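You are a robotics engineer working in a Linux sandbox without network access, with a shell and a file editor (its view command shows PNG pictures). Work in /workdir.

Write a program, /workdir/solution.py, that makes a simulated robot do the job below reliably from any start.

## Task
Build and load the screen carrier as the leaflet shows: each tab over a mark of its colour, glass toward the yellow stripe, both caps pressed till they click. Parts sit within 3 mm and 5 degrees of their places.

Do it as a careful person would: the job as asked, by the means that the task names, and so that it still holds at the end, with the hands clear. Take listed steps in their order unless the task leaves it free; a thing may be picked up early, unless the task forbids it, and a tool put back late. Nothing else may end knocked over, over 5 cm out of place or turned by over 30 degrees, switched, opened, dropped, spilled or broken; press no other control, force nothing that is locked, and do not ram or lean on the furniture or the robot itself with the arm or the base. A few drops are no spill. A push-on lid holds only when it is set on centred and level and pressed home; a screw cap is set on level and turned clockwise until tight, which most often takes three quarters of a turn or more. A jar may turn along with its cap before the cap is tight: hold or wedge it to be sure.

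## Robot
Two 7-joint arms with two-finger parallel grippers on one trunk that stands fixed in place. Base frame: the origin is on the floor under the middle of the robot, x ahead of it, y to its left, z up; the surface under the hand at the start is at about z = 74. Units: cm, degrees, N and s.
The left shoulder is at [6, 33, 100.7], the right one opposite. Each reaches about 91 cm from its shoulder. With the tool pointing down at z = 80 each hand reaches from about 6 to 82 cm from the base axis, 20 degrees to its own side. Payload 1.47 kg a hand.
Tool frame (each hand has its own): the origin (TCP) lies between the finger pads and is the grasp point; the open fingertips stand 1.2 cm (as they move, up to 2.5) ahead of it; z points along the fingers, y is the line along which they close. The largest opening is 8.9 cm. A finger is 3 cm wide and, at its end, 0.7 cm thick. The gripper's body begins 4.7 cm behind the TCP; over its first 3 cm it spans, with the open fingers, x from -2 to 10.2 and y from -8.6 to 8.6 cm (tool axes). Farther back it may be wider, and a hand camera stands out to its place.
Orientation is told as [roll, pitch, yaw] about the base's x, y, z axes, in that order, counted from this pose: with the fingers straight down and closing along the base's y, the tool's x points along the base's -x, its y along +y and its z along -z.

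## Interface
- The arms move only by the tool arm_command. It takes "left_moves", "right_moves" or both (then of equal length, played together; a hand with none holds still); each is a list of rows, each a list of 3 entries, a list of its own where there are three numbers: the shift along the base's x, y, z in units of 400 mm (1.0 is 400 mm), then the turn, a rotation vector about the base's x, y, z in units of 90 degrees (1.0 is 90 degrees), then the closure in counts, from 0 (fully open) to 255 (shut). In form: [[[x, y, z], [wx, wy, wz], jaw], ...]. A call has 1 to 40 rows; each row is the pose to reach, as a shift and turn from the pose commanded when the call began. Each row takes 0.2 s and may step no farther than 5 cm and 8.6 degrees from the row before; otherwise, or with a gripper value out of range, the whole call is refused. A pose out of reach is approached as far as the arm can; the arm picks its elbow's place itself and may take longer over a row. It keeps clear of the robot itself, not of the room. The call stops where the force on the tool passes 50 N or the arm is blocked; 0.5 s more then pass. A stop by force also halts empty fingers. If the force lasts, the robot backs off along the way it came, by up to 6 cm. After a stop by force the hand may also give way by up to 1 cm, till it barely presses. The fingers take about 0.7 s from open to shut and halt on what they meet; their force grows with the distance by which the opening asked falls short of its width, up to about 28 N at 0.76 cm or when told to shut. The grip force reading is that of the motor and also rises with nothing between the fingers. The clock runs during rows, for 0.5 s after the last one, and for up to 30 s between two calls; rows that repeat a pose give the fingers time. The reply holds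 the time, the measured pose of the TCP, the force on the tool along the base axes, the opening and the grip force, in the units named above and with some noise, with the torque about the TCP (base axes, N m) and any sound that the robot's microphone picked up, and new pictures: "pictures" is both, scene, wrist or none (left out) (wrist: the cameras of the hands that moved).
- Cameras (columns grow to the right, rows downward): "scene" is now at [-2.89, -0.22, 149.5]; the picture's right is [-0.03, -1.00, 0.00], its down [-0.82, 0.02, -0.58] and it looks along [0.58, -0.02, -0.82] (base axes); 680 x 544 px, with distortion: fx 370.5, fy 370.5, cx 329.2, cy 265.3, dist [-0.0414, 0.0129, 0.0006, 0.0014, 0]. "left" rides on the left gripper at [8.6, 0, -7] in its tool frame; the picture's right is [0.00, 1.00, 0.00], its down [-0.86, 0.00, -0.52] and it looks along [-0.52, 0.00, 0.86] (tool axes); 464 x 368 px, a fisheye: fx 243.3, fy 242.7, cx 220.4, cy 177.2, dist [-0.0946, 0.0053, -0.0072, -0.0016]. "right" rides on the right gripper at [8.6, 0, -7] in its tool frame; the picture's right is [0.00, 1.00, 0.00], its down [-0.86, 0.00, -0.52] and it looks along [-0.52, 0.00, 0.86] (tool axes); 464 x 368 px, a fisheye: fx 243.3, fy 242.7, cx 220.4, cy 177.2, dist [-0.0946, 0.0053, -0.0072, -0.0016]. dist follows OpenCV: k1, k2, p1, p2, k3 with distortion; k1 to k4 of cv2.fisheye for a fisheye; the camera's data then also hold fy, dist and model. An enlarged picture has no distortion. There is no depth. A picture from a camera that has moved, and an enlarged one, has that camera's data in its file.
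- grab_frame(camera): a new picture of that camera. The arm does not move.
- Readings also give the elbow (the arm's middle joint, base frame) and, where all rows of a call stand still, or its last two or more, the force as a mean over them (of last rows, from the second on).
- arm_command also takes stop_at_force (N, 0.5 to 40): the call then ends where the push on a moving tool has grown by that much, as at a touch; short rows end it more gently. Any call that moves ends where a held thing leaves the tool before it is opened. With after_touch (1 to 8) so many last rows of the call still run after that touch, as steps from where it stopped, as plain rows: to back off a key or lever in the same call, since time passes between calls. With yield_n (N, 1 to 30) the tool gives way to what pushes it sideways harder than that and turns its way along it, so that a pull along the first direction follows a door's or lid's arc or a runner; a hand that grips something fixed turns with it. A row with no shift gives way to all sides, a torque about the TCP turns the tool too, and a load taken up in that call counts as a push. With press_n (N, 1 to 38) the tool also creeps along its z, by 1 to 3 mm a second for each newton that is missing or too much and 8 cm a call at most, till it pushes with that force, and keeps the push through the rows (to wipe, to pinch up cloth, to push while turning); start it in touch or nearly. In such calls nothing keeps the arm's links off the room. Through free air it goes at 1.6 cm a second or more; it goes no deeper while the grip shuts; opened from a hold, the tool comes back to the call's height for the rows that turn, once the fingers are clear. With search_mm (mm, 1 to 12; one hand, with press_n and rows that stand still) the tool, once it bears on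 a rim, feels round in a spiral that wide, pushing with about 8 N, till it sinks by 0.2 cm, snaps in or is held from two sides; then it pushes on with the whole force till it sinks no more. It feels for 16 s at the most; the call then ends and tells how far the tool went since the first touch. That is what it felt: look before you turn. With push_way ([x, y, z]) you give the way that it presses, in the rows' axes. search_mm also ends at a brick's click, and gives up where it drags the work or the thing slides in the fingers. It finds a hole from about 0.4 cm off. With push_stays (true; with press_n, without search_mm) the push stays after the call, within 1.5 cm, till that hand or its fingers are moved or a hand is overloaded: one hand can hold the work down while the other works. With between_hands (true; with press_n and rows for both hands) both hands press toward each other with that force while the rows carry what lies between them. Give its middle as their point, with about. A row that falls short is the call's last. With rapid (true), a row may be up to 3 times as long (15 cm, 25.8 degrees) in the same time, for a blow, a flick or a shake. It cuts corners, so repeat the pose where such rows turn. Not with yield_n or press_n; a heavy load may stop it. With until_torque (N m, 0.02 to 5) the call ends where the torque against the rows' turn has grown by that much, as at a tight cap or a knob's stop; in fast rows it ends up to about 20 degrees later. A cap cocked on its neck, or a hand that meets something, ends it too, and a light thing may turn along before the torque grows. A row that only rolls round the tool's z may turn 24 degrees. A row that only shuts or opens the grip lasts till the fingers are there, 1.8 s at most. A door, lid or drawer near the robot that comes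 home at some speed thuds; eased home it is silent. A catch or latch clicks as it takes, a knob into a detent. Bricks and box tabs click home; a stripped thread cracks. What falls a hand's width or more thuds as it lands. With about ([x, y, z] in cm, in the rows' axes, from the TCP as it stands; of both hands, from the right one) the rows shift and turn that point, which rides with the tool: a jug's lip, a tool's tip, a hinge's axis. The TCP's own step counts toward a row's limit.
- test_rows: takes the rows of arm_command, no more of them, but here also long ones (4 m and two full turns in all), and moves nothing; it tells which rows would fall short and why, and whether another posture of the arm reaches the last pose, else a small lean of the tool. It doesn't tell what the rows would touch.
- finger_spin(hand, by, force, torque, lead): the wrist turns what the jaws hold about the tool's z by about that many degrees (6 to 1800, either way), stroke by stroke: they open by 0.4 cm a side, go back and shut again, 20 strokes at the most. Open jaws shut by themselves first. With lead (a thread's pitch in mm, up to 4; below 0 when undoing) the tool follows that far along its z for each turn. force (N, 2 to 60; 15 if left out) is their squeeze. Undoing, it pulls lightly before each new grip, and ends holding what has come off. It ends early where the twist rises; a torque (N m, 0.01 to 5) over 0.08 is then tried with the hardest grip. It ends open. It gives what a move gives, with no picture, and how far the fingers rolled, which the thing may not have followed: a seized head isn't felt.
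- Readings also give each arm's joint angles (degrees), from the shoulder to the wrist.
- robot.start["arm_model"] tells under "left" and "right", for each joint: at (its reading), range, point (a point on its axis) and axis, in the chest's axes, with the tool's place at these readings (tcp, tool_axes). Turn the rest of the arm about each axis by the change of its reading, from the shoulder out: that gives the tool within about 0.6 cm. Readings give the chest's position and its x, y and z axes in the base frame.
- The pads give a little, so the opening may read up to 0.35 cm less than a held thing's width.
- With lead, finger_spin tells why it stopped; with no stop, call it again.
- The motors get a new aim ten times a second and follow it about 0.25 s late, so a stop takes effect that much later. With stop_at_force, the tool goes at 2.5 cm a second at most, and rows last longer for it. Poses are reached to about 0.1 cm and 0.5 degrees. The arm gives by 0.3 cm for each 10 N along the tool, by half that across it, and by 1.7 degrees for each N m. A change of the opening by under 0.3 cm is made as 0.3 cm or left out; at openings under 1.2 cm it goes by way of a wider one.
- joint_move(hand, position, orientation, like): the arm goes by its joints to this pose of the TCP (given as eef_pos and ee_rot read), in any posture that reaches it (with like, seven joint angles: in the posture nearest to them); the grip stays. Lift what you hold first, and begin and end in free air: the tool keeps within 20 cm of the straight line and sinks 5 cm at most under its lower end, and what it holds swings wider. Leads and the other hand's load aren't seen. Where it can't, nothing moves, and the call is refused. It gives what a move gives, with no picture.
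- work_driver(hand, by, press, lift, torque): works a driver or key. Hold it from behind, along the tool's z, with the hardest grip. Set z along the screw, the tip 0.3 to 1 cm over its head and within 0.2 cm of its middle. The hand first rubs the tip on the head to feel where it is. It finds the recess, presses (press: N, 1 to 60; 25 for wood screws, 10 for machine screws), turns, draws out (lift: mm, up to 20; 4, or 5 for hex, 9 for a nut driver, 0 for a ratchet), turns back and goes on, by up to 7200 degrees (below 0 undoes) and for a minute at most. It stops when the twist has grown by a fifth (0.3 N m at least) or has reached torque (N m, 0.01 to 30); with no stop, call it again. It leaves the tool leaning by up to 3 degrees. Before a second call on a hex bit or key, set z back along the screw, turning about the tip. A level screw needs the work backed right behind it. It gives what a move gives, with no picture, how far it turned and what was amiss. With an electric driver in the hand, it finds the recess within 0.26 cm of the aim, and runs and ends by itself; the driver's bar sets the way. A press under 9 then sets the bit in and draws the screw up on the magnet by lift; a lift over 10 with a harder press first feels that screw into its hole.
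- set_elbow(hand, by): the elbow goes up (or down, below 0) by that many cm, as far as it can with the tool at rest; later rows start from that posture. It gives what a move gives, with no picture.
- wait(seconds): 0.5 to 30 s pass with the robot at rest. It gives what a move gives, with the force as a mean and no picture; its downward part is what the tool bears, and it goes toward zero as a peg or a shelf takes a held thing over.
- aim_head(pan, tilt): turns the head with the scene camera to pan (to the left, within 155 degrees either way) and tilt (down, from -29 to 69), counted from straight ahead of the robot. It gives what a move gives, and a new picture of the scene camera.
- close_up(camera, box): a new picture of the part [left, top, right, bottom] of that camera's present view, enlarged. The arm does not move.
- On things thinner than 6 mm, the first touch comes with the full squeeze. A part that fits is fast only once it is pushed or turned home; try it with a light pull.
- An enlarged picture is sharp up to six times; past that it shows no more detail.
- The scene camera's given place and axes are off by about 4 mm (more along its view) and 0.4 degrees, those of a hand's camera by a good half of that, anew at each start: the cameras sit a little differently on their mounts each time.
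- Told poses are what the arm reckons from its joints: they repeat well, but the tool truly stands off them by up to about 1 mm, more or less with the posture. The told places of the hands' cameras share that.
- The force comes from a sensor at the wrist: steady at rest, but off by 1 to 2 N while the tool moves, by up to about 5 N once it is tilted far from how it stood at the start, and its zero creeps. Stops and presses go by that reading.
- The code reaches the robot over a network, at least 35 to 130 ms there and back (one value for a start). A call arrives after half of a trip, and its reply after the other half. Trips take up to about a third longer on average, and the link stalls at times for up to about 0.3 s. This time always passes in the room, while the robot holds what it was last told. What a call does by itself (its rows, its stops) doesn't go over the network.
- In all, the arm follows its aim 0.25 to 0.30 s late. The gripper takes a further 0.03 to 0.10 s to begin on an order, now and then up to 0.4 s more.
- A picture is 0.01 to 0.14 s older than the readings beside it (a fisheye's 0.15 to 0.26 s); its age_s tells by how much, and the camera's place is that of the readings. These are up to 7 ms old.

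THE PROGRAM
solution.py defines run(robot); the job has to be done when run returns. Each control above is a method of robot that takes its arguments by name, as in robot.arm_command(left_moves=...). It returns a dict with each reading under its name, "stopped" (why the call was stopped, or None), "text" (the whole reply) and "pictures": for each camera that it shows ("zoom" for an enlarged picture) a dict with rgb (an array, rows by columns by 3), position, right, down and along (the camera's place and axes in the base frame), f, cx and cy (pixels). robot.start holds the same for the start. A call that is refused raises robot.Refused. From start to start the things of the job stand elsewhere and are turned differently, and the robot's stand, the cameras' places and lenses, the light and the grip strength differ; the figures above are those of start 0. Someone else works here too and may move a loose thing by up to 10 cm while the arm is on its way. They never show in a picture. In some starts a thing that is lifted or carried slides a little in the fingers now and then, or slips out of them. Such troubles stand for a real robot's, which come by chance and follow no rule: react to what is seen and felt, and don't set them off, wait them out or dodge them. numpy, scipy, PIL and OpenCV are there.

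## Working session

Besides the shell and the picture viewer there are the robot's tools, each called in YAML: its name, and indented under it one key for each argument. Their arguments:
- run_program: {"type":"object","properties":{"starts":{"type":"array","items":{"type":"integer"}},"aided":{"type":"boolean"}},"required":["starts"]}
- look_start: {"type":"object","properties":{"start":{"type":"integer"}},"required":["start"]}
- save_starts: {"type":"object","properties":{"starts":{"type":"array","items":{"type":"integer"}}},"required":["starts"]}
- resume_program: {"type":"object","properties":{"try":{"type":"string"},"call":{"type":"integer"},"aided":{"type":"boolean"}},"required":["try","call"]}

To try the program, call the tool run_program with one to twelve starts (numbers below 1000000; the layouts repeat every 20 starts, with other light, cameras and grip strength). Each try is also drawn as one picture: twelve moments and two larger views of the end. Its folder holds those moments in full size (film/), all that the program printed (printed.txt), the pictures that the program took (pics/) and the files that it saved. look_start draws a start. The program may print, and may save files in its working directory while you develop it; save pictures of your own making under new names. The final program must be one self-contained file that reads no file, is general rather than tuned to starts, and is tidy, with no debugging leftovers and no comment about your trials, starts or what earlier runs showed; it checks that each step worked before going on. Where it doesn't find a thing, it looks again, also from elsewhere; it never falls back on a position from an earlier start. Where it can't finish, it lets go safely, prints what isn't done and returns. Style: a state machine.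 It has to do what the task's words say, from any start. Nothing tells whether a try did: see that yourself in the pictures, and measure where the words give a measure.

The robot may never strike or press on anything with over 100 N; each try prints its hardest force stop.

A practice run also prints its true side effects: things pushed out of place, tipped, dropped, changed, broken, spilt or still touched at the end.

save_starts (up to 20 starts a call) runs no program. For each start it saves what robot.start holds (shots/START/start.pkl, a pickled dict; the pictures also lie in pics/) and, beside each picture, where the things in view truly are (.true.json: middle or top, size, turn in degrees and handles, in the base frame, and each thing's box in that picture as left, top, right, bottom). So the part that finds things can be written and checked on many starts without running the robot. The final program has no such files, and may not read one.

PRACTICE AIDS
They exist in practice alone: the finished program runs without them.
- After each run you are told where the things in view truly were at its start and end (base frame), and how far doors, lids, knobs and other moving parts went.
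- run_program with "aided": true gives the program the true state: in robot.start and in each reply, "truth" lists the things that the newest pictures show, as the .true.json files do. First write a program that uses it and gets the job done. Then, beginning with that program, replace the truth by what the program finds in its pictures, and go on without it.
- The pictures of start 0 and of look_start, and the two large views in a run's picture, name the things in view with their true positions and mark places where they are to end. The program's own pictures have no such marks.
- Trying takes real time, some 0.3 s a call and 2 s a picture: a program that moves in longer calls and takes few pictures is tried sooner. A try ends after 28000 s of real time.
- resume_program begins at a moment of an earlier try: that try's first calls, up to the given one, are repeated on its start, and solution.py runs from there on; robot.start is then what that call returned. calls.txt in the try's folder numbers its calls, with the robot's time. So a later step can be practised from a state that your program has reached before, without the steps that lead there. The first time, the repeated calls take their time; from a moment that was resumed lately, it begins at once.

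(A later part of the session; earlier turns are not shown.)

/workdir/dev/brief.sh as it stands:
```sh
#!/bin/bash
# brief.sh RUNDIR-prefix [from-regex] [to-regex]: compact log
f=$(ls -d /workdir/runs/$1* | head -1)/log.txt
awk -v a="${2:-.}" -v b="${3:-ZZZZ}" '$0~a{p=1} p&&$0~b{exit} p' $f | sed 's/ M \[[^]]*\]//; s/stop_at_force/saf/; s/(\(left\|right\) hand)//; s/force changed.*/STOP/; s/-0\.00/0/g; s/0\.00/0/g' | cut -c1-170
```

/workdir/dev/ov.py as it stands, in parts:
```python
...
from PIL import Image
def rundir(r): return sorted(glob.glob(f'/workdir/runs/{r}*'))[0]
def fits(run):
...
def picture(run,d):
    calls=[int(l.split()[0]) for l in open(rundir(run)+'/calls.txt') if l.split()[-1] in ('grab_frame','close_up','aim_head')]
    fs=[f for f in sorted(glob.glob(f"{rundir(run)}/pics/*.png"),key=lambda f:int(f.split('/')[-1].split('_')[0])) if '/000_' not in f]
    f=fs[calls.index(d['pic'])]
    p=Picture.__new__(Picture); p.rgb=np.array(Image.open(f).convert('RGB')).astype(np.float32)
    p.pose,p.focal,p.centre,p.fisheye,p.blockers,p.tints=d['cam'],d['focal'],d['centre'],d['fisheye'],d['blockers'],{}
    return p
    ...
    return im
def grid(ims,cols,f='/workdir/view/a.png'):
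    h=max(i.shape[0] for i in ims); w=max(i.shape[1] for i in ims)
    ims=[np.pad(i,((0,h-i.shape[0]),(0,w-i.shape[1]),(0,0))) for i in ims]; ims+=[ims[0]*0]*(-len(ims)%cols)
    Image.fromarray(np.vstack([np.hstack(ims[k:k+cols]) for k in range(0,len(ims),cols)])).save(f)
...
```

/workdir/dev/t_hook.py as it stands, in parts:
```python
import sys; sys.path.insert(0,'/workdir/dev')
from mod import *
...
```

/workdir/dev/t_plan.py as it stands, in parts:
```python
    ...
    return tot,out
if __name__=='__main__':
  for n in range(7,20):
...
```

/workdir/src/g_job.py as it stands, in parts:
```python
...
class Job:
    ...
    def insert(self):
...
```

```bash
cd /workdir && dev/brief.sh 016_start14 "^slide_base" "^find_part" | grep -v "search" | cut -c1-150 | head -36; dev/brief.sh 016_start14 "^grasp" "^choose" | cut -c1-190 | head -20
```

```text
slide_base side panel step 0
    #25 t66 r n31 [78.96 -1.11 79.75] [0.1 24.7 -174.8] F [0.2 0.2 0.0] o 6.8   
    #26 t68 r n6 [79.03 -1.10 76.79] [0.1 24.8 -174.8] F [-0.3 0.1 0.1] o 6.8 {'saf': 5.0}  
    #27 t72 r n20 [75.08 -1.54 77.91] [-0.3 18.3 -175.1] F [-0.1 0.3 0.4] o 6.8 {'saf': 20.0} row 13 : STOP
    #28 t73 r n3 [75.89 -1.77 82.18] [-0.2 18.3 -175.1] F [-0.2 -0.2 0.1] o 6.8   
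    #29 t76 r n12 [57.95 -3.22 90.43] [0.2 0.0 -175.2] F [-0.1 0.0 0.0] o 8.88   
    #30 t77 r n3 [57.92 -3.04 89.17] [-0.3 0.1 -175.3] F [-0.1 0.1 0.0] o 8.88   
      fit9 pic31 group sup 1.00 of 271 moved [0.09 0.02 0 -0.28 0 0] at [62.03 -2.62 74.00 4.96] 
!! AGAIN the base does not come nearer
arrange side panel step 0
    #32 t82 r n24 [35.97 -56.99 101.98] [-0.3 0.1 139.7] F [0.0 0.1 0.0] o 8.88   
    #33 aim_head {'pan': 0.0, 'tilt': 48.0} 
      fit10 pic36 base sup 0.91 of 272 moved [-0.05 0 -0.01 -0.03 -0.04 0.07] at [61.98 -2.63 73.99 4.93] truth [-0.07 0.13 0.01] 0.1 tilt 0
      slide [0 0 0] drag [0 0 0]
choose side panel step 0
      plan left 0.0 [0.0 0.0 -0.7 0.0 0.0 0.0] [0.0 0.0 -0.7 0.0 0.0 0.0]
grasp side panel step 0
    #39 t92 l n2 [65.90 26.63 89.17] [-0.2 -0.1 178.2] F [0.1 -0.2 -0.1] o 2.29   
    #40 t93 l n4 [66.21 27.02 84.58] [-0.2 -0.2 178.7] F [0.1 0.0 -0.1] o 2.29   
    #41 t96 l n9 [66.27 27.01 80.33] [-0.2 -0.2 178.7] F [0.1 0.0 -0.2] o 2.29 {'saf': 6.0}  
    #42 t97 l n2 [66.26 27.14 80.34] [-0.1 -0.1 178.7] F [0.5 2.2 -0.2] o 1.07   
    #43 t98 l n3 [66.26 26.94 82.39] [0.2 -0.1 178.7] F [0.1 -0.3 -1.4] o 1.07   
align side panel step 0
    #44 t100 l n18 [64.67 20.24 92.40] [0.1 -0.3 -179.3] F [0.3 0.0 0.1] o 0.0  row 7 : the held thing left the tool; the commanded pose is ['heard: thud']
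recover side panel step 0
    #45 t101 l n2 [64.67 20.25 92.40] [0.2 -0.3 -179.4] F [0.1 0.1 0.0] o 0.0   
    #47 t106 l n20 [35.95 56.97 101.98] [0.3 0.1 -140.0] F [0.0 0.0 -0.2] o 0.0   
    #48 aim_head {'pan': 0.0, 'tilt': 48.0} 
!! AGAIN the side panel slips from the fingers
```

```bash
cd /workdir && cat dev/e6.py | tail -22; tail -25 runs/009_start10/printed.txt | cut -c1-200; tail -22 runs/010_start10/printed.txt | cut -c1-200; dev/brief.sh 016_start10 "^slide_base" "^choose" | grep -E "saf|fit|slide" | cut -c1-150
```

```text
    print([t for t in b.st['truth'] if 'base' in t['name']])
    for d in [[0,0,-.3],[.05,0,-.3],[0,0.05,-.3],[0,0,-.5],[0,0,-1],[0,0,-2],[0,0,3],[3,3,0],[0,0,-.3]]:
        b.by(h,d,hold=0); b.show(h,str(d)); print('     err',np.round(b.pose(h)[0]-b.cmd[h][0],2),np.round(np.array(b.st[h+'_ee_rot'])-b.cmd[h][1],2))
    for a in [.2,.2,-.1]:
        b.by(h,[0,0,-.3],yaw=b.cmd[h][1][2]+a); print('     err',np.round(b.pose(h)[0]-b.cmd[h][0],2),np.round(np.array(b.st[h+'_ee_rot'])-b.cmd[h][1],2))
    b.go(h,[45,40,105],90)
    h='right'
    b.go(h,[55,-24,100],98,jaw=205)
    T=[t for t in robot.start['truth'] if 'tabbed' in t['name']]
    t=min(T,key=lambda t:t['centre'][0]); x,y,_=t['centre']
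    b.go(h,[x,y,90],hold=1); b.go(h,[x,y,81],step=1.5,hold=1); b.go(h,jaw=255,hold=2); b.show(h,'grip')
    for k in range(4):
        b.by(h,[-1,-.14,0],step=.4,hold=2,stop_at_force=12); b.show(h,'drag')
        if b.st['stopped']: break
    b.by(h,[.3,0,0])
    b.go(h,jaw=205); b.by(h,[0,0,12]); b.grab(h)
    print([(t['name'],t['centre'],t['yaw'],t['tilt']) for t in b.st['truth'] if 'holder' in t['name'] or 'tabbed' in t['name']])
    # reach limit
    b.go(h,[70,-33,92],98)
    for x in [74,76,77,77.5,78,78.5,79]:
        b.go(h,[x,-33,90],hold=2); b.show(h,f'reach {x}')
    b.go(h,[60,-33,100],98)
     err [ 0.06 -0.05  0.05] [-0.1  0.   0.1]
[0, 0, -2]     t=21.8 left p=[57.04, 1.62, 87.18] r=[0.0, 0.0, 97.1] F=[-0.4, 0.2, 0.2] M=[-0.04, -0.07, -0.01] o=6.8 g=0.0 j=[28.8, 30.0, 3.4, 92.1, -2.0, 58.0, -50.0] stop=None
     err [-0.01 -0.03 -0.02] [0.  0.  0.1]
[0, 0, 3]      t=22.7 left p=[57.11, 1.65, 90.25] r=[-0.1, 0.0, 97.1] F=[-0.1, 0.0, 0.0] M=[-0.01, -0.01, 0.0] o=6.8 g=0.1 j=[28.6, 28.2, 3.6, 89.7, -2.0, 62.1, -50.1] stop=None
     err [ 0.06 -0.    0.05] [-0.1  0.   0.1]
[3, 3, 0]      t=23.7 left p=[60.06, 4.65, 90.11] r=[0.1, 0.0, 97.1] F=[-0.3, 0.0, -0.4] M=[0.0, -0.04, -0.01] o=6.8 g=0.1 j=[25.4, 30.5, 2.9, 86.2, -1.6, 63.4, -54.3] stop=None
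     err [ 0.01  0.   -0.09] [0.1 0.  0.1]
[0, 0, -0.3]   t=24.4 left p=[60.09, 4.66, 89.87] r=[0.0, 0.0, 97.1] F=[-0.2, 0.0, 0.4] M=[-0.01, -0.02, -0.01] o=6.8 g=0.1 j=[25.4, 30.7, 2.9, 86.4, -1.7, 63.0, -54.2] stop=None
     err [ 0.04  0.01 -0.03] [0.  0.  0.1]
     err [ 0.03  0.02 -0.03] [ 0.  -0.1 -0.1]
     err [ 0.04 -0.01  0.01] [ 0.   0.  -0.3]
     err [ 0.04 -0.01  0.03] [ 0.  -0.1 -0.2]
grip           t=37.2 right p=[62.29, -23.83, 80.98] r=[0.0, 0.0, 98.0] F=[0.0, 0.1, 0.0] M=[0.0, 0.0, 0.0] o=0.29 g=24.5 j=[23.0, 30.9, -15.6, 103.1, 10.9, 47.4, 84.1] stop=None
drag           t=38.8 right p=[61.64, -23.88, 81.25] r=[-1.0, 0.0, 98.0] F=[5.7, 0.5, 0.4] M=[0.07, -0.27, -0.02] o=0.29 g=24.7 j=[23.5, 29.0, -15.8, 106.0, 10.7, 45.5, 84.2] stop=None
drag           t=40.4 right p=[60.69, -24.03, 81.22] r=[-1.0, 0.0, 98.1] F=[5.8, 0.8, 0.1] M=[-0.01, -0.2, 0.01] o=0.29 g=24.5 j=[24.0, 27.4, -16.0, 108.5, 10.4, 44.5, 84.3] stop=None
drag           t=42.0 right p=[59.63, -24.15, 81.26] r=[-0.9, -0.1, 98.0] F=[5.7, 0.9, 0.3] M=[0.0, -0.23, 0.01] o=0.29 g=24.6 j=[24.3, 25.7, -16.2, 111.2, 10.1, 43.5, 84.4] stop=None
drag           t=43.5 right p=[58.61, -24.29, 81.22] r=[-0.9, -0.1, 98.0] F=[5.5, 0.7, 0.0] M=[0.02, -0.23, -0.01] o=0.29 g=24.6 j=[24.8, 24.0, -16.4, 113.8, 9.8, 42.5, 84.6] stop=None
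[('green-tabbed screen', [70.3, -22.7, 78.9], -82.0, 0), ('green-tabbed screen', [61.7, -23.9, 78.9], -82.0, 0), ('green-tabbed screen', [76.1, -21.9, 78.9], 98.0, 0), ('purple-tabbed screen', [58.7, 
reach 74       t=49.2 right p=[74.0, -33.0, 90.0] r=[0.0, -0.1, 98.0] F=[0.0, 0.0, 0.0] M=[0.0, 0.0, 0.0] o=1.67 g=0.1 j=[9.0, 49.2, -17.0, 57.1, 13.3, 75.4, 76.3] stop=None
reach 76       t=50.4 right p=[75.99, -33.04, 90.02] r=[0.0, -0.1, 98.0] F=[0.0, 0.1, -0.1] M=[-0.01, 0.0, -0.01] o=1.67 g=0.0 j=[6.2, 57.5, -16.1, 42.0, 13.8, 81.8, 77.4] stop=None
reach 77       t=51.6 right p=[77.0, -33.06, 90.03] r=[-0.1, -0.1, 98.0] F=[0.0, 0.0, -0.2] M=[0.01, 0.01, 0.0] o=1.67 g=0.1 j=[3.2, 67.9, -16.3, 22.8, 15.2, 90.1, 79.0] stop=None
reach 77.5     t=52.4 right p=[76.95, -33.11, 89.92] r=[-0.1, 0.0, 97.9] F=[0.1, -0.2, -0.1] M=[0.01, 0.02, 0.0] o=1.67 g=0.0 j=[2.8, 65.2, -11.6, 27.4, 10.6, 87.7, 79.5] stop=None
reach 78       t=53.2 right p=[77.05, -33.0, 90.01] r=[-0.2, -0.1, 98.0] F=[0.0, 0.1, 0.2] M=[-0.03, 0.0, 0.01] o=1.67 g=0.1 j=[2.3, 67.1, -11.2, 23.9, 10.4, 89.3, 79.8] stop=None
reach 78.5     t=54.0 right p=[77.02, -33.01, 89.96] r=[-0.1, -0.1, 98.0] F=[0.1, 0.2, -0.3] M=[-0.04, 0.02, 0.0] o=1.67 g=0.1 j=[2.3, 67.2, -11.2, 23.8, 10.4, 89.3, 79.8] stop=None
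reach 79       t=54.8 right p=[77.02, -33.01, 89.96] r=[-0.1, -0.1, 98.0] F=[0.1, -0.1, -0.2] M=[0.01, 0.02, 0.0] o=1.67 g=0.0 j=[2.3, 67.2, -11.2, 23.8, 10.4, 89.3, 79.8] stop=None
               t=5.8 right p=[40.02, -50.06, 104.94] r=[-0.2, -0.2, -179.9] F=[0.3, 0.1, -0.1] M=[-0.02, 0.05, 0.0] o=8.89 g=0.0 j=[21.4, -25.7, -39.2, 121.8, -16.0, 79.3, -11.9] stop=None
[[ 0.85957018  0.12186934  0.49627308]
 [ 0.10554195 -0.99254615  0.06093467]
 [ 0.5         0.         -0.8660254 ]]
above          t=14.0 left p=[79.51, 4.33, 86.78] r=[0.1, 29.9, -172.8] F=[0.0, 0.1, 0.2] M=[-0.02, 0.05, 0.02] o=6.8 g=0.1 j=[32.1, 56.4, -14.0, 59.8, -7.1, 39.5, 38.5] stop=None
above          t=15.3 left p=[82.59, 4.47, 79.61] r=[0.1, 29.8, -172.8] F=[-0.8, 0.2, 0.4] M=[-0.03, -0.02, 0.01] o=6.8 g=0.1 j=[28.1, 73.8, -12.9, 39.2, -5.8, 42.4, 37.9] stop=None
down           t=17.3 left p=[82.61, 4.33, 76.78] r=[0.1, 29.9, -172.8] F=[-0.1, -0.1, 0.2] M=[0.0, 0.05, 0.04] o=6.8 g=0.0 j=[27.8, 78.0, -13.0, 36.2, -5.8, 41.2, 38.6] stop=None
pull           t=18.6 left p=[80.73, 4.23, 76.95] r=[0.1, 30.2, -172.9] F=[2.8, 1.7, 1.1] M=[-0.02, -0.01, -0.01] o=6.8 g=0.1 j=[30.8, 69.3, -14.1, 52.7, -6.9, 33.6, 40.7] stop=None
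pull           t=20.0 left p=[78.91, 4.01, 77.18] r=[0.2, 30.4, -172.8] F=[4.1, 1.4, 2.5] M=[-0.01, 0.04, -0.05] o=6.8 g=0.2 j=[33.2, 64.1, -15.3, 62.4, -7.6, 29.4, 42.5] stop=None
pull           t=21.4 left p=[76.97, 3.74, 77.33] r=[0.3, 30.6, -172.8] F=[5.5, 0.7, 4.5] M=[-0.02, -0.04, 0.03] o=6.8 g=0.3 j=[36.8, 60.3, -18.1, 70.3, -5.8, 25.9, 42.8] stop=None
pull           t=22.7 left p=[75.14, 3.57, 77.45] r=[0.4, 30.8, -172.5] F=[6.8, 1.2, 5.4] M=[-0.01, -0.09, 0.08] o=6.8 g=0.1 j=[39.3, 56.9, -19.4, 77.1, -6.4, 22.9, 44.7] stop=None
pull           t=24.1 left p=[73.16, 3.33, 77.53] r=[0.4, 30.8, -172.6] F=[7.6, 1.1, 5.8] M=[-0.04, -0.04, -0.02] o=6.8 g=0.1 j=[42.0, 53.8, -20.7, 83.2, -7.1, 20.4, 46.4] stop=None
pull           t=25.5 left p=[71.27, 3.07, 77.62] r=[0.5, 30.9, -172.6] F=[8.4, 1.0, 5.6] M=[-0.04, -0.14, 0.01] o=6.8 g=0.5 j=[44.7, 51.2, -22.2, 88.6, -7.7, 18.3, 48.2] stop=None
[{'name': 'carrier base', 'centre': [59.4, 1.4, 74.8], 'size': [21.0, 22.8, 1.6], 'yaw': -83.0, 'tilt': 0, 'foot_top_z': [74.0, 75.6]}]
slide_base side panel step 0
    #28 t72 l n6 [81.55 6.21 76.80] [0.1 25.0 -173.1] F [-0.2 0.3 0.5] o 6.8 {'saf': 5.0}  
    #29 t76 l n24 [76.92 4.84 77.94] [0.4 19.4 -172.9] F [0.0 0.0 0.0] o 6.8 {'saf': 20.0} row 14 : STOP
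      fit10 pic33 group sup 0.97 of 252 moved [0.17 -0.21 0 0.35 0 0] at [64.31 1.68 74.00 7.19] 
      fit11 pic38 base sup 0.92 of 272 moved [0.06 -0.02 -0.07 -0.80 -0.02 -0.05] at [64.37 1.67 73.93 7.39] truth [0.03 0.03 0.07] 0.6 tilt 0
      slide [-5.95 -0.75 0] drag [-4.16 -0.58 0]
slide_base side panel step 0
    #40 t99 l n6 [77.52 3.38 76.69] [0.2 20.0 -172.6] F [-0.1 -0.3 -0.2] o 6.8 {'saf': 5.0}  
    #41 t103 l n16 [72.28 2.86 77.74] [0.5 12.7 -172.2] F [-0.2 -0.3 0.2] o 6.8 {'saf': 20.0} row 16 : STOP
      fit12 pic45 group sup 0.94 of 299 moved [-0.01 -0.16 0 0.36 0 0] at [59.56 1.17 74.00 7.55] 
```

```bash
cd /workdir && ls runs/016_start14/pics | sed -n 1,40p | tr '\n' ' '; grep -n "" runs/016_start14/calls.txt | sed -n 44,52p
```

```text
000_left.json 000_left.png 000_right.json 000_right.png 000_scene.json 000_scene.png 005_scene.json 005_scene.png 006_zoom.json 006_zoom.png 007_zoom.json 007_zoom.png 008_zoom.json 008_zoom.png 011_left.json 011_left.png 013_left.json 013_left.png 016_left.json 016_left.png 021_right.json 021_right.png 023_right.json 023_right.png 026_right.json 026_right.png 029_scene.json 029_scene.png 030_zoom.json 030_zoom.png 031_zoom.json 031_zoom.png 032_zoom.json 032_zoom.png 041_right.json 041_right.png 044_scene.json 044_scene.png 045_zoom.json 045_zoom.png 44:44 99.8 s arm_command
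45:45 100.8 s arm_command
46:46 100.9 s grab_frame
47:47 105.5 s arm_command
48:48 106.5 s aim_head
49:49 106.6 s close_up
50:50 106.7 s close_up
51:51 106.7 s close_up
52:52 111.8 s arm_command
```

```bash
cd /workdir && cat > dev/pic.py <<'E'
# pic.py RUN call,call,.. [cols] [size]: pictures by call number
import sys,glob; sys.path.insert(0,'/workdir/dev')
from PIL import Image, ImageDraw
def rundir(r): return sorted(glob.glob(f'/workdir/runs/{r}*'))[0]
def picfile(run,call):
    calls=[int(l.split()[0]) for l in open(rundir(run)+'/calls.txt') if l.split()[-1] in ('grab_frame','close_up','aim_head')]
    fs=[f for f in sorted(glob.glob(f"{rundir(run)}/pics/*.png"),key=lambda f:int(f.split('/')[-1].split('_')[0])) if '/000_' not in f]
    return fs[calls.index(call)]
if __name__=='__main__':
    cols=int(sys.argv[3]) if len(sys.argv)>3 else 2; sz=int(sys.argv[4]) if len(sys.argv)>4 else 640
    items=[(x.split(':')[0],int(x.split(':')[1])) if ':' in x else (sys.argv[1],int(x)) for x in sys.argv[2].split(',')]
    ims=[Image.open(picfile(*x)).convert('RGB') for x in items]
    hh=max(int(sz*i.height/max(i.width,i.height)) for i in ims)
    W=Image.new('RGB',(cols*sz,((len(ims)+cols-1)//cols)*hh))
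    for k,(x,im) in enumerate(zip(items,ims)):
        s=sz/max(im.size); im=im.resize((int(im.width*s),int(im.height*s)),Image.LANCZOS)
        ImageDraw.Draw(im).text((3,3),str(x[1]),fill=(255,255,0)); W.paste(im,((k%cols)*sz,(k//cols)*hh))
    W.save('/workdir/view/a.png')
E
python dev/pic.py 016_start14 46,49 2 640
```

```text
(no output)
```

View /workdir/view/a.png

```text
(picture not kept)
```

```bash
cd /workdir && dev/brief.sh 016_start10 "^drag_holder" "^XX" | cut -c1-175 | head -24; echo; dev/brief.sh 016_start3 "^find_part keeper" | cut -c1-175| head -26
```

```text
drag_holder side panel step 0
    #53 t128 r n11 [58.55 -24.72 81.14] [-0.5 -0.1 97.4] F [4.2 0.6 -0.2] o 0.29 {'saf': 14.0}  
    #54 t130 r n2 [58.52 -24.73 81.10] [0.0 -0.2 97.4] F [0.1 -0.1 -0.3] o 1.47   
    #55 t131 r n5 [58.52 -24.76 86.12] [-0.1 -0.2 97.4] F [0.2 0.3 -0.4] o 1.47   
choose side panel step 0
    #56 t135 r n18 [36.01 -57.04 102.05] [0.0 -0.2 140.2] F [0.0 0.2 -0.1] o 1.47   
      plan left 0.0 [0.0 0.0 -0.7 0.0 0.0 0.0] [0.0 0.0 -0.7 0.0 0.0 0.0]
find_part side panel step 0
    #57 t140 l n20 [69.83 29.11 89.16] [0.0 0.2 178.0] F [0.1 0.1 -0.4] o 8.89   
      search pic58 side panel 0.3s 1.04[70.3 29.5 179.0]
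      fit15 pic58 side panel sup 1.00 of 98 moved [0 0.06 0 -0.36 0 0] at [70.30 29.44 81.10 178.64] truth [-0.10 -0.06 0] 0.4 tilt 1
grasp side panel step 0
    #59 t142 l n2 [69.83 29.10 89.17] [0.0 0.2 178.1] F [-0.2 -0.1 -0.5] o 2.29   
    #60 t143 l n4 [70.30 29.44 84.55] [0.0 0.2 178.6] F [-0.5 0.0 0.1] o 2.29   
    #61 t146 l n9 [70.34 29.44 80.33] [0.1 0.2 178.6] F [-0.1 0.1 -0.3] o 2.29 {'saf': 6.0}  
    #62 t147 l n2 [70.35 29.49 80.42] [0.0 0.1 178.7] F [-0.3 0.7 -0.1] o 1.12   
    #63 t148 l n3 [70.35 29.43 82.38] [0.1 0.2 178.5] F [-0.1 0.4 -1.7] o 1.12   
align side panel step 0
    #64 t152 l n18 [58.54 9.50 82.23] [0.2 -0.1 -172.7] F [-0.3 0.2 -1.3] o 1.12   
      held truth: rel [-0.12 0 0.09] yaw -0.3 tilt 0
      fit16 pic65 side panel sup 0.96 of 48 moved [-0.02 0 0.11 -0.29 0.06 0] at [58.51 9.50 83.02 -172.99] truth [-0.10 -0.01 -0.01] -0.0 tilt 0
      fit17 pic65 side panel sup 0.96 of 48 moved [-0.02 0 0.70 -0.29 0.07 0] at [58.51 9.50 83.01 -172.99] truth [-0.09 -0.01 -0.01] -0.0 tilt 0
      fit18 pic65 side panel sup 0.52 of 50 moved [-0.13 -0.04 0.31 -0.11 2.51 0] at [58.75 9.57 82.61 -172.82] truth [0.07 0.04 0.39] -0.2 tilt 0
      fit19 pic65 side panel sup 0.96 of 48 moved [-0.18 0 0.70 -0.30 -3.84 0] at [58.51 9.50 83.01 -173.00] truth [-0.09 0 -0.01] -0.0 tilt 0

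find_part keeper bar step 11
    #216 t397 l n21 [72.59 28.61 89.16] [-0.3 -0.1 -159.7] F [0.0 0.1 0.2] o 8.88   
      search pic217 keeper bar 0.2s 1.05[69.8 27.4 20.0]
      fit104 pic217 keeper bar sup 1.00 of 173 moved [0.09 -0.08 0 -0.30 0 0] at [69.91 27.36 75.00 19.70] truth [-0.05 0.17 0] 0.3 tilt 0
grasp keeper bar step 11
    #218 t399 l n2 [72.58 28.61 89.16] [-0.3 -0.1 -159.7] F [0.0 0.1 0.1] o 4.04   
    #219 t400 l n6 [72.74 28.42 78.51] [-0.2 0.0 -160.2] F [0.0 0.0 0.2] o 4.04   
    #220 t402 l n4 [72.73 28.33 76.56] [-0.2 0.0 -160.2] F [-0.1 0.2 0.1] o 4.04 {'saf': 6.0}  
    #221 t403 l n2 [72.74 28.33 76.57] [-0.2 0.0 -160.2] F [0.0 0.1 0.3] o 2.41   
    #222 t404 l n3 [72.74 28.38 78.64] [-0.2 0.0 -160.2] F [-0.1 0.1 -0.4] o 2.41   
align keeper bar step 11
    #223 t410 l n25 [58.24 -0.89 89.22] [0.1 0.2 32.5] F [-0.3 -0.1 -0.3] o 2.41   
    #224 t412 l n7 [55.43 -6.46 88.78] [0.0 0.2 0.6] F [-0.1 0.1 -0.4] o 2.41   
      held truth: rel [0.08 0.03 0] yaw -0.6 tilt 0
      fit105 pic225 keeper bar sup 1.00 of 68 moved [0.09 0.03 0.11 -0.19 -0.26 0] at [58.51 -6.40 87.31 0.41] truth [-0.01 0 -0.11] -0.4 tilt 0
      fit106 pic225 keeper bar sup 1.00 of 66 moved [0.09 0.02 0.66 -0.23 0.10 0] at [58.51 -6.41 87.26 0.37] truth [-0.01 0.01 -0.06] -0.4 tilt 0
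      fit107 pic225 keeper bar sup 1.00 of 68 moved [0.09 0.03 0.50 -0.19 3.65 0] at [58.51 -6.40 87.32 0.41] truth [-0.02 0 -0.12] -0.4 tilt 0
      fit108 pic225 keeper bar sup 1.00 of 66 moved [0.09 0.01 0.81 -0.28 -3.37 0] at [58.51 -6.41 87.19 0.32] truth [0 0.02 0.01] -0.3 tilt 0
      fit109 pic225 keeper bar sup 1.00 of 66 moved [0.09 0.01 1.20 -0.27 0.52 0] at [58.51 -6.41 87.20 0.33] truth [0 0.01 0] -0.3 tilt 0
      fit110 pic225 keeper bar sup 1.00 of 66 moved [0.09 0.02 1.05 -0.23 3.99 0] at [58.51 -6.41 87.27 0.37] truth [-0.01 0.01 -0.07] -0.4 tilt 0
      fit111 pic225 keeper bar sup 0.98 of 66 moved [0.09 0.01 1.34 -0.33 -2.88 0] at [58.50 -6.42 87.12 0.27] truth [0.01 0.02 0.08] -0.3 tilt 0
      fit112 pic225 group sup 0.75 of 176 moved [-0.03 -0.08 0 -0.39 0 0] at [58.45 -10 74.00 0.07] 
      fit113 pic225 cross rail sup 0 of 3 moved [0 0 0 0 0 0] at [67.85 -9.99 83.30 90.07] truth [-0.01 0.05 0] -0.1 tilt 0
      fit114 pic225 cross rail sup 1.00 of 51 moved [-0.01 -0.02 0 0.03 0 0] at [49.07 -10.03 83.30 90.10] truth [0.03 0.07 0] -0.1 tilt 0
insert keeper bar step 11
    #226 t413 l n4 [55.46 -6.58 88.79] [0.0 0.2 0.6] F [-0.2 -0.1 -0.3] o 2.41   
```

```bash
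cd /workdir && dev/brief.sh 016_start3 "^insert keeper" | grep -vE "fit[0-9]|^align|^insert|AGAIN" | cut -c1-130| head -22; echo; dev/brief.sh 016_start10 "^choose red" | cut -c1-160 | head -16
```

```text
    #226 t413 l n4 [55.46 -6.58 88.79] [0.0 0.2 0.6] F [-0.2 -0.1 -0.3] o 2.41   
    #227 t414 l n2 [55.47 -6.67 88.76] [-0.1 0.2 0.7] F [-0.1 0.1 -0.6] o 2.41   
    #228 t416 l n7 [55.47 -6.73 87.07] [-0.2 -0.4 0.8] F [-0.1 0.2 0.7] o 2.41 {'saf': 10.0} row 7 : STOP
    #229 t417 l n3 [55.40 -6.69 88.64] [-0.3 0.2 0.7] F [-0.1 0.1 -0.6] o 2.41   
      short 1.30
    #230 t419 l n4 [55.42 -3.19 88.62] [-0.3 0.1 0.7] F [-0.1 0.1 -0.6] o 2.41   
    #231 t420 l n8 [55.39 -6.00 92.12] [0.2 0.1 0.3] F [-0.1 0.2 -0.6] o 2.41   
    #232 t422 l n4 [55.36 -6.61 88.69] [-0.2 0.3 0.2] F [-0.3 0.1 -0.4] o 2.41   
      held truth: rel [-0.04 0.08 -0.11] yaw -0.0 tilt 0
    #234 t423 l n4 [55.37 -6.71 88.69] [-0.3 0.2 0.3] F [-0.1 0.0 -0.5] o 2.41   
    #235 t424 l n2 [55.37 -6.70 88.69] [-0.2 0.2 0.2] F [-0.2 0.2 -0.6] o 2.41   
    #236 t426 l n7 [55.49 -6.68 87.06] [-0.4 -0.3 0.5] F [-0.2 0.2 1.2] o 2.41 {'saf': 10.0} row 7 : STOP
    #237 t427 l n3 [55.40 -6.70 88.71] [-0.3 0.2 0.5] F [-0.3 0.1 -0.8] o 2.41   
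      short 1.26
    #238 t428 l n4 [55.39 -3.21 88.68] [-0.3 0.3 0.5] F [-0.2 0.1 -0.5] o 2.41   
    #239 t430 l n8 [55.35 -6.09 92.14] [0.0 0.2 0.1] F [-0.2 0.0 -0.7] o 2.41   
    #240 t431 l n4 [55.34 -6.54 88.66] [0.0 0.2 0.1] F [-0.1 0.1 -0.7] o 2.41   
      held truth: rel [-0.03 0 -0.07] yaw 0.0 tilt 0
    #242 t432 l n4 [55.36 -6.65 88.68] [0.0 0.2 0.1] F [-0.2 0.1 -0.5] o 2.41   
    #243 t433 l n2 [55.44 -6.62 88.72] [0.0 0.2 0.1] F [-0.3 0.0 -0.7] o 2.41   
    #244 t435 l n7 [55.48 -6.66 87.07] [-0.2 -0.3 0.7] F [-0.2 0.2 1.0] o 2.41 {'saf': 10.0} row 7 : STOP
    #245 t436 l n3 [55.44 -6.68 88.70] [-0.2 0.2 0.2] F [-0.2 0.1 -0.7] o 2.41   

choose red screen step 4
    #125 t248 l n24 [35.98 57.01 101.99] [0.3 0.2 -139.9] F [-0.2 -0.2 0.2] o 8.89   
      plan right 0.7 [-2.0 0.0 0.8 0.0 0.0 0.0] [-2.0 0.0 0.8 0.0 0.0 0.0]
find_screen red screen step 4
    #126 t252 r n19 [58.24 -23.58 89.23] [-0.2 -0.1 97.4] F [0.5 0.0 0.4] o 1.47   
      search pic127 group 0.3s 0.58[67.0 -23.3 -83.8]
      fit75 pic127 group sup 0.57 of 147 moved [-0.10 0.41 0 1.05 0 0] at [67.37 -23.21 74.00 -82.76] 
      fit76 pic127 red screen sup 0.96 of 24 moved [0.01 0 0 0 0 0] at [64.49 -23.57 82.00 97.24] truth [-0.02 0.09 -0.05] -0.2 tilt 0
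grasp red screen step 4
    #128 t254 r n2 [58.24 -23.59 89.23] [-0.1 -0.1 97.4] F [0.4 0.5 0.2] o 1.47   
    #129 t256 r n8 [64.74 -25.58 85.54] [-0.1 -0.1 97.4] F [0.3 0.4 0.6] o 1.47   
    #130 t258 r n6 [64.86 -25.54 83.76] [-0.4 -0.1 97.5] F [0.1 0.9 0.9] o 1.47 {'saf': 6.0} row 6 : STOP
    #131 t259 r n2 [64.77 -25.57 83.80] [0.1 -0.2 97.5] F [0.2 0.3 0.6] o 1.47   
    #132 t260 r n2 [64.79 -25.56 85.50] [0.1 -0.2 97.5] F [0.2 0.5 0.1] o 1.47   
!! AGAIN the fingers miss the red screen
choose red screen step 4
```

```bash
cd /workdir && dev/brief.sh 016_start4 "^align cross rail step 3" "^choose" | grep -vE "^align|^insert|AGAIN|side panel sup" | awk '/cross rail sup/{if(n++%7)next}1' | cut -c1-150| head -24; grep -A8 -E "^insert (red screen step 5|purple screen step 7)" runs/016_start4/log.txt | grep -E "saf|stop_at|short|held" | sed 's/M \[[^]]*\]//' | cut -c1-140
```

```text
    #82 t160 l n18 [47.46 -8.71 85.72] [-0.1 0.0 105.3] F [-0.3 0.1 -0.4] o 0.81   
      held truth: rel [-0.03 0.01 -0.06] yaw -0.3 tilt 0
      fit53 pic83 cross rail sup 0.64 of 55 moved [-0.05 0.08 0.07 -0.08 0.12 0] at [47.13 -7.84 85.53 105.22] truth [0.02 -0.07 -0.13] -0.2 tilt 0
      fit60 pic83 group sup 0.94 of 237 moved [0.05 0.07 0 -0.05 0 0] at [56.41 -5.27 74.00 15.06] 
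    #84 t162 l n2 [47.62 -8.63 86.04] [0.3 3.0 105.2] F [-0.2 0.1 -0.4] o 0.81   
    #85 t164 l n9 [47.70 -8.60 84.52] [0.1 -0.5 105.4] F [-0.3 0.0 -0.4] o 0.81 {'saf': 10.0} row 9 : STOP
    #86 t165 l n3 [47.59 -8.60 86.14] [0.1 -0.6 105.4] F [-0.3 0.0 -0.6] o 0.81   
      short 1.03
    #87 t167 l n3 [47.65 -8.64 85.80] [0.2 -2.1 104.9] F [-0.1 -0.3 -0.4] o 0.81   
      held truth: rel [0.01 -0.09 -0.04] yaw 0.2 tilt 3
      fit67 pic88 cross rail sup 0.64 of 55 moved [-0.04 0.01 0.02 0.07 -1.08 0] at [47.33 -7.80 85.66 104.88] truth [0.04 -0.10 -0.07] 0.1 tilt 3
      fit74 pic88 group sup 0.94 of 244 moved [0 -0.02 0 0.08 0 0] at [56.42 -5.29 74.00 15.14] 
    #89 t168 l n2 [47.70 -8.70 86.18] [0.1 2.6 105.3] F [-0.1 -0.1 -0.4] o 0.81   
    #90 t169 l n1 [47.65 -8.58 86.02] [0.0 4.1 105.3] F [-0.1 0.1 -0.3] o 0.81   
    #91 t171 l n9 [47.66 -8.62 84.48] [0.0 0.4 105.2] F [-0.1 0.1 -0.4] o 0.81 {'saf': 10.0} row 9 : STOP
    #92 t173 l n3 [47.69 -8.60 86.08] [0.1 0.8 105.2] F [-0.2 0.2 -0.5] o 0.81   
      short 1.00
    #93 t174 l n3 [47.69 -8.63 85.75] [-0.3 -0.6 105.2] F [-0.2 -0.2 -0.5] o 0.81   
      held truth: rel [-0.06 -0.12 -0.09] yaw -0.2 tilt 4
      fit81 pic94 cross rail sup 0.81 of 57 moved [-0.05 -0.02 -0.32 -0.08 -1.14 0] at [47.40 -7.83 85.27 105.11] truth [-0.02 -0.10 0.23] -0.1 tilt 4
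      fit88 pic94 group sup 0.94 of 251 moved [-0.04 0.03 0 -0.01 0 0] at [56.37 -5.27 74.00 15.13] 
    #95 t175 l n2 [47.48 -8.16 86.46] [0.0 3.6 105.3] F [-0.1 0.2 -0.3] o 0.81   
    #96 t176 l n1 [47.44 -8.15 86.33] [-0.1 5.2 105.3] F [-0.2 0.4 -0.2] o 0.81   
    #97 t179 l n9 [47.67 -8.62 84.49] [-0.3 3.4 105.0] F [-0.2 0.7 -0.2] o 0.81 {'saf': 10.0} row 9 : STOP
    #145 t253 r n14 [60.93 -4.11 88.54] [-0.1 -0.1 104.6] F [0.8 0.5 0.3]  o 0.27 {'stop_at_force': 10.0} row 7 (right hand): force changed 
      short 4.78
    #151 t262 r n14 [61.09 -4.19 83.76] [-0.3 0.0 104.7] F [0.0 0.3 3.8]  o 0.27 {'stop_at_force': 10.0}  
      short 0.00
    #188 t321 r n14 [56.46 -5.55 88.53] [0.1 0.0 105.1] F [-0.2 0.1 0.9]  o 0.27 {'stop_at_force': 10.0} row 6 (right hand): force changed b
      short 4.77
    #194 t329 r n14 [56.41 -5.39 83.75] [-0.1 0.0 105.0] F [-0.7 3.4 3.5]  o 0.27 {'stop_at_force': 10.0}  
      short -0.01
```

```bash
cd /workdir && dev/brief.sh 016_start4 "^align cross rail step 2" "^choose red" | grep -E "side panel sup|^align|short|^check" | sed 's/ at \[[^]]*\]//' | cut -c1-130 | head -26; python dev/pic.py 016_start4 83,94 2 640
```

```text
align cross rail step 2
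      fit44 pic67 side panel sup 0.13 of 47 moved [0.05 0 0 0 0 0] truth [-0.04 0.25 0.07] -0.0 tilt 6
      fit45 pic67 side panel sup 0.81 of 47 moved [0.02 0.24 0 0.03 0 0] truth [-0.01 -0.30 0.07] -0.1 tilt 6
      fit46 pic67 side panel sup 0.81 of 47 moved [0.02 -0.06 0 0.03 0 0] truth [-0.01 -0.30 0.07] -0.1 tilt 6
      fit47 pic67 side panel sup 0 of 0 moved [0 0 0 0 0 0] truth [0.09 0.28 0.07] -0.0 tilt 4
      fit48 pic67 side panel sup 0.85 of 20 moved [-0.03 0 0 0 0 0] truth [0.13 -0.02 0.07] -0.0 tilt 4
      fit49 pic67 side panel sup 0.86 of 22 moved [-0.05 0 0 0 0 0] truth [0.14 -0.32 0.07] -0.0 tilt 4
      short 0.08
check cross rail step 2
align cross rail step 3
      fit61 pic83 side panel sup 0.47 of 17 moved [-0.01 0 0 0 0 0] truth [-0.05 0.01 0.07] -0.1 tilt 0
      fit62 pic83 side panel sup 0.50 of 22 moved [0.01 0 0 0 0 0] truth [-0.07 -0.29 0.07] -0.1 tilt 0
      fit63 pic83 side panel sup 0.18 of 51 moved [0.04 0.04 0 -0.01 0 0] truth [-0.09 -0.63 0.07] -0.1 tilt 0
      fit64 pic83 side panel sup 0.80 of 44 moved [0.01 0.01 0 0.08 0 0] truth [0.02 0.02 0.07] -0.1 tilt 0
      fit65 pic83 side panel sup 0.35 of 46 moved [0.01 0.05 0 0 0 0] truth [0.02 -0.33 0.07] -0.1 tilt 0
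      fit66 pic83 side panel sup 0.30 of 47 moved [0 -0.23 0 0 0 0] truth [0.03 -0.35 0.07] -0.1 tilt 0
      short 1.03
align cross rail step 3
      fit75 pic88 side panel sup 0.45 of 22 moved [0 0 0 0 0 0] truth [-0.07 -0.01 0.07] -0.1 tilt 0
      fit76 pic88 side panel sup 0.55 of 22 moved [0 0 0 0 0 0] truth [-0.07 -0.31 0.07] -0.1 tilt 0
      fit77 pic88 side panel sup 0.16 of 49 moved [0.02 0.03 0 -0.01 0 0] truth [-0.08 -0.65 0.07] -0.1 tilt 0
      fit78 pic88 side panel sup 0.83 of 46 moved [0.02 0.03 0 -0.02 0 0] truth [0.09 -0.01 0.07] -0.1 tilt 0
      fit79 pic88 side panel sup 0.83 of 46 moved [0.02 -0.27 0 -0.02 0 0] truth [0.09 -0.01 0.07] -0.1 tilt 0
      fit80 pic88 side panel sup 0 of 49 moved [0 0 0 0 0 0] truth [0.11 -0.58 0.07] -0.1 tilt 0
      short 1.00
align cross rail step 3
```

View /workdir/view/a.png

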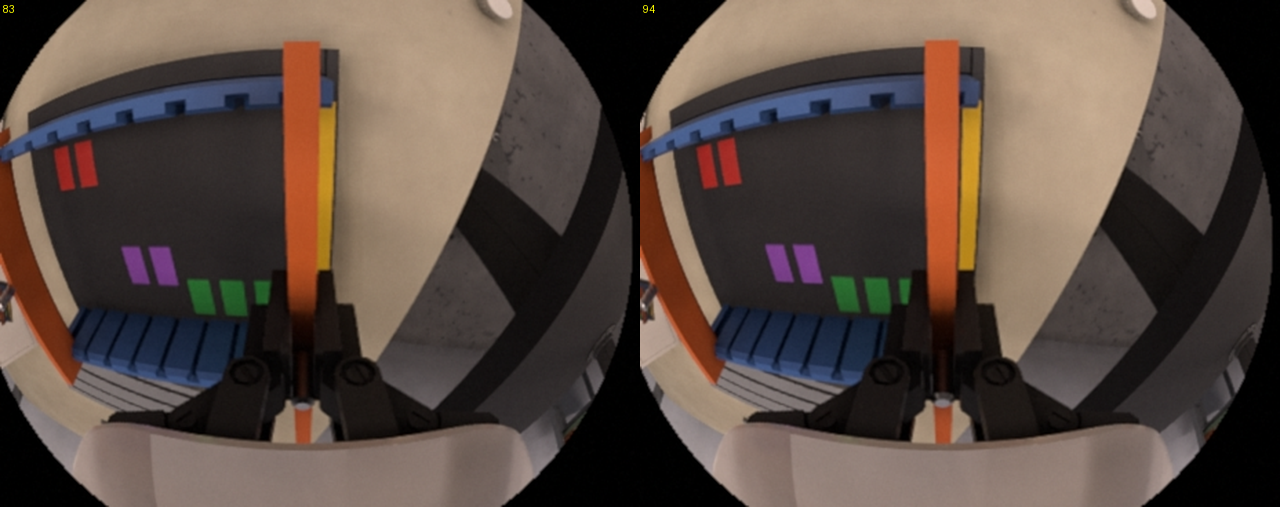

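```bash
cd /workdir && cat > dev/held.py <<'E'
import sys,glob,re,numpy as np
from collections import defaultdict
D=defaultdict(list)
for r in sorted(sum([glob.glob(f'/workdir/runs/{a}*') for a in sys.argv[1:]],[])):
    first=False
    for l in open(r+'/log.txt'):
        if l.startswith('      plan'): plan=l.split('[')[1].split(']')[0].split(); hand=l.split()[1]
        if l.startswith('grasp'): first=True; kind=' '.join(l.split()[1:-2])
        if 'held truth' in l and first:
            v=[float(x) for x in re.findall(r'-?\d+\.?\d*',l)]; first=False
            D[kind,int(abs(float(plan[3]))>90) if 'screen' in kind else 0].append(v)
            if abs(v[2])>0.25 or abs(v[0])>0.35 or v[4]>2: print('SLIP',r.split('/')[-1],kind,v,plan)
for k,v in sorted(D.items()):
    v=np.array(v); print(k,len(v),'median',np.median(v[:,:3],0).round(2),'sd',v[:,:3].std(0).round(2))
E
python dev/held.py 014 015 016; grep -h "screen sup" runs/016*/log.txt | grep "82.00" | awk '{print $3}' | sort | uniq -c >/dev/null; for c in red purple green; do grep -h "$c screen sup" runs/016*/log.txt | grep " 82.00 " | sed 's/.*truth \[//; s/\].*//' | awk -v c=$c '{s+=$1;q+=$1*$1;n++}END{print c,n,s/n,sqrt(q/n-s*s/n/n)}'; done
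```

```text
SLIP 015_start2 cross rail [0.04, -0.06, -0.66, 0.1, 2.0] ['-1.0', '0.0', '0.3', '-0.0', '0.0', '0.0']
SLIP 016_start2 side panel [-0.06, -0.05, -0.47, 0.0, 0.0] ['0.0', '0.0', '-0.7', '0.0', '0.0', '0.0']
SLIP 016_start2 cross rail [0.03, -0.03, -2.03, -0.3, 0.0] ['-1.0', '0.0', '0.3', '-0.0', '0.0', '0.0']
SLIP 016_start2 red screen [0.02, 0.11, -0.47, -0.3, 0.0] ['-0.2', '0.0', '0.8', '0.0', '0.0', '0.0']
SLIP 016_start3 side panel [-0.51, -0.12, 0.0, 0.6, 0.0] ['0.0', '0.0', '-0.7', '0.0', '0.0', '0.0']
SLIP 016_start3 purple screen [-0.05, 0.08, -1.04, -0.4, 1.0] ['-0.2', '0.0', '0.8', '0.0', '0.0', '0.0']
SLIP 016_start3 green screen [0.02, -0.01, -0.69, -0.5, 1.0] ['-0.2', '0.0', '0.8', '0.0', '0.0', '0.0']
SLIP 016_start4 green screen [-0.02, -0.02, -0.56, -0.6, 1.0] ['-0.2', '0.0', '0.8', '0.0', '0.0', '0.0']
('cap', 0) 8 median [0.02 0.11 0.  ] sd [0.07 0.06 0.03]
('cross rail', 0) 18 median [ 0.04  0.   -0.02] sd [0.06 0.04 0.48]
('green screen', 0) 18 median [-0.1   0.01 -0.02] sd [0.11 0.04 0.2 ]
('keeper bar', 0) 6 median [-0.07  0.   -0.  ] sd [0.09 0.06 0.03]
('purple screen', 0) 12 median [-0.06  0.04 -0.  ] sd [0.09 0.04 0.29]
('red screen', 0) 13 median [ 0.02  0.01 -0.01] sd [0.08 0.05 0.13]
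('red screen', 1) 1 median [ 0.28 -0.02  0.03] sd [0. 0. 0.]
('side panel', 0) 18 median [-0.  0.  0.] sd [0.13 0.05 0.11]
red 15 0.03 0.0928799
purple 10 -0.029 0.068913
green 12 -0.0591667 0.0872218
```

```bash
cd /workdir && cat > solution.py <<'E'
def run(robot):
    s=robot.start
    print(s['left_joint angles'], s['left_elbow'], s['right_eef_pos'])
    print([ (j['range']) for j in s['arm_model']['left']['joints']] if 'arm_model' in s and 'joints' in s['arm_model']['left'] else s.get('arm_model',{}).get('left'))
    rows=[[[0,-k/40,0],[0,0,0],255] for k in (1,2,3.5)]
    print(robot.test_rows(left_moves=rows)['text'])
    r=robot.arm_command(left_moves=rows); print(r['text'][:600], r['stopped'])
E
```

```text
(no output)
```

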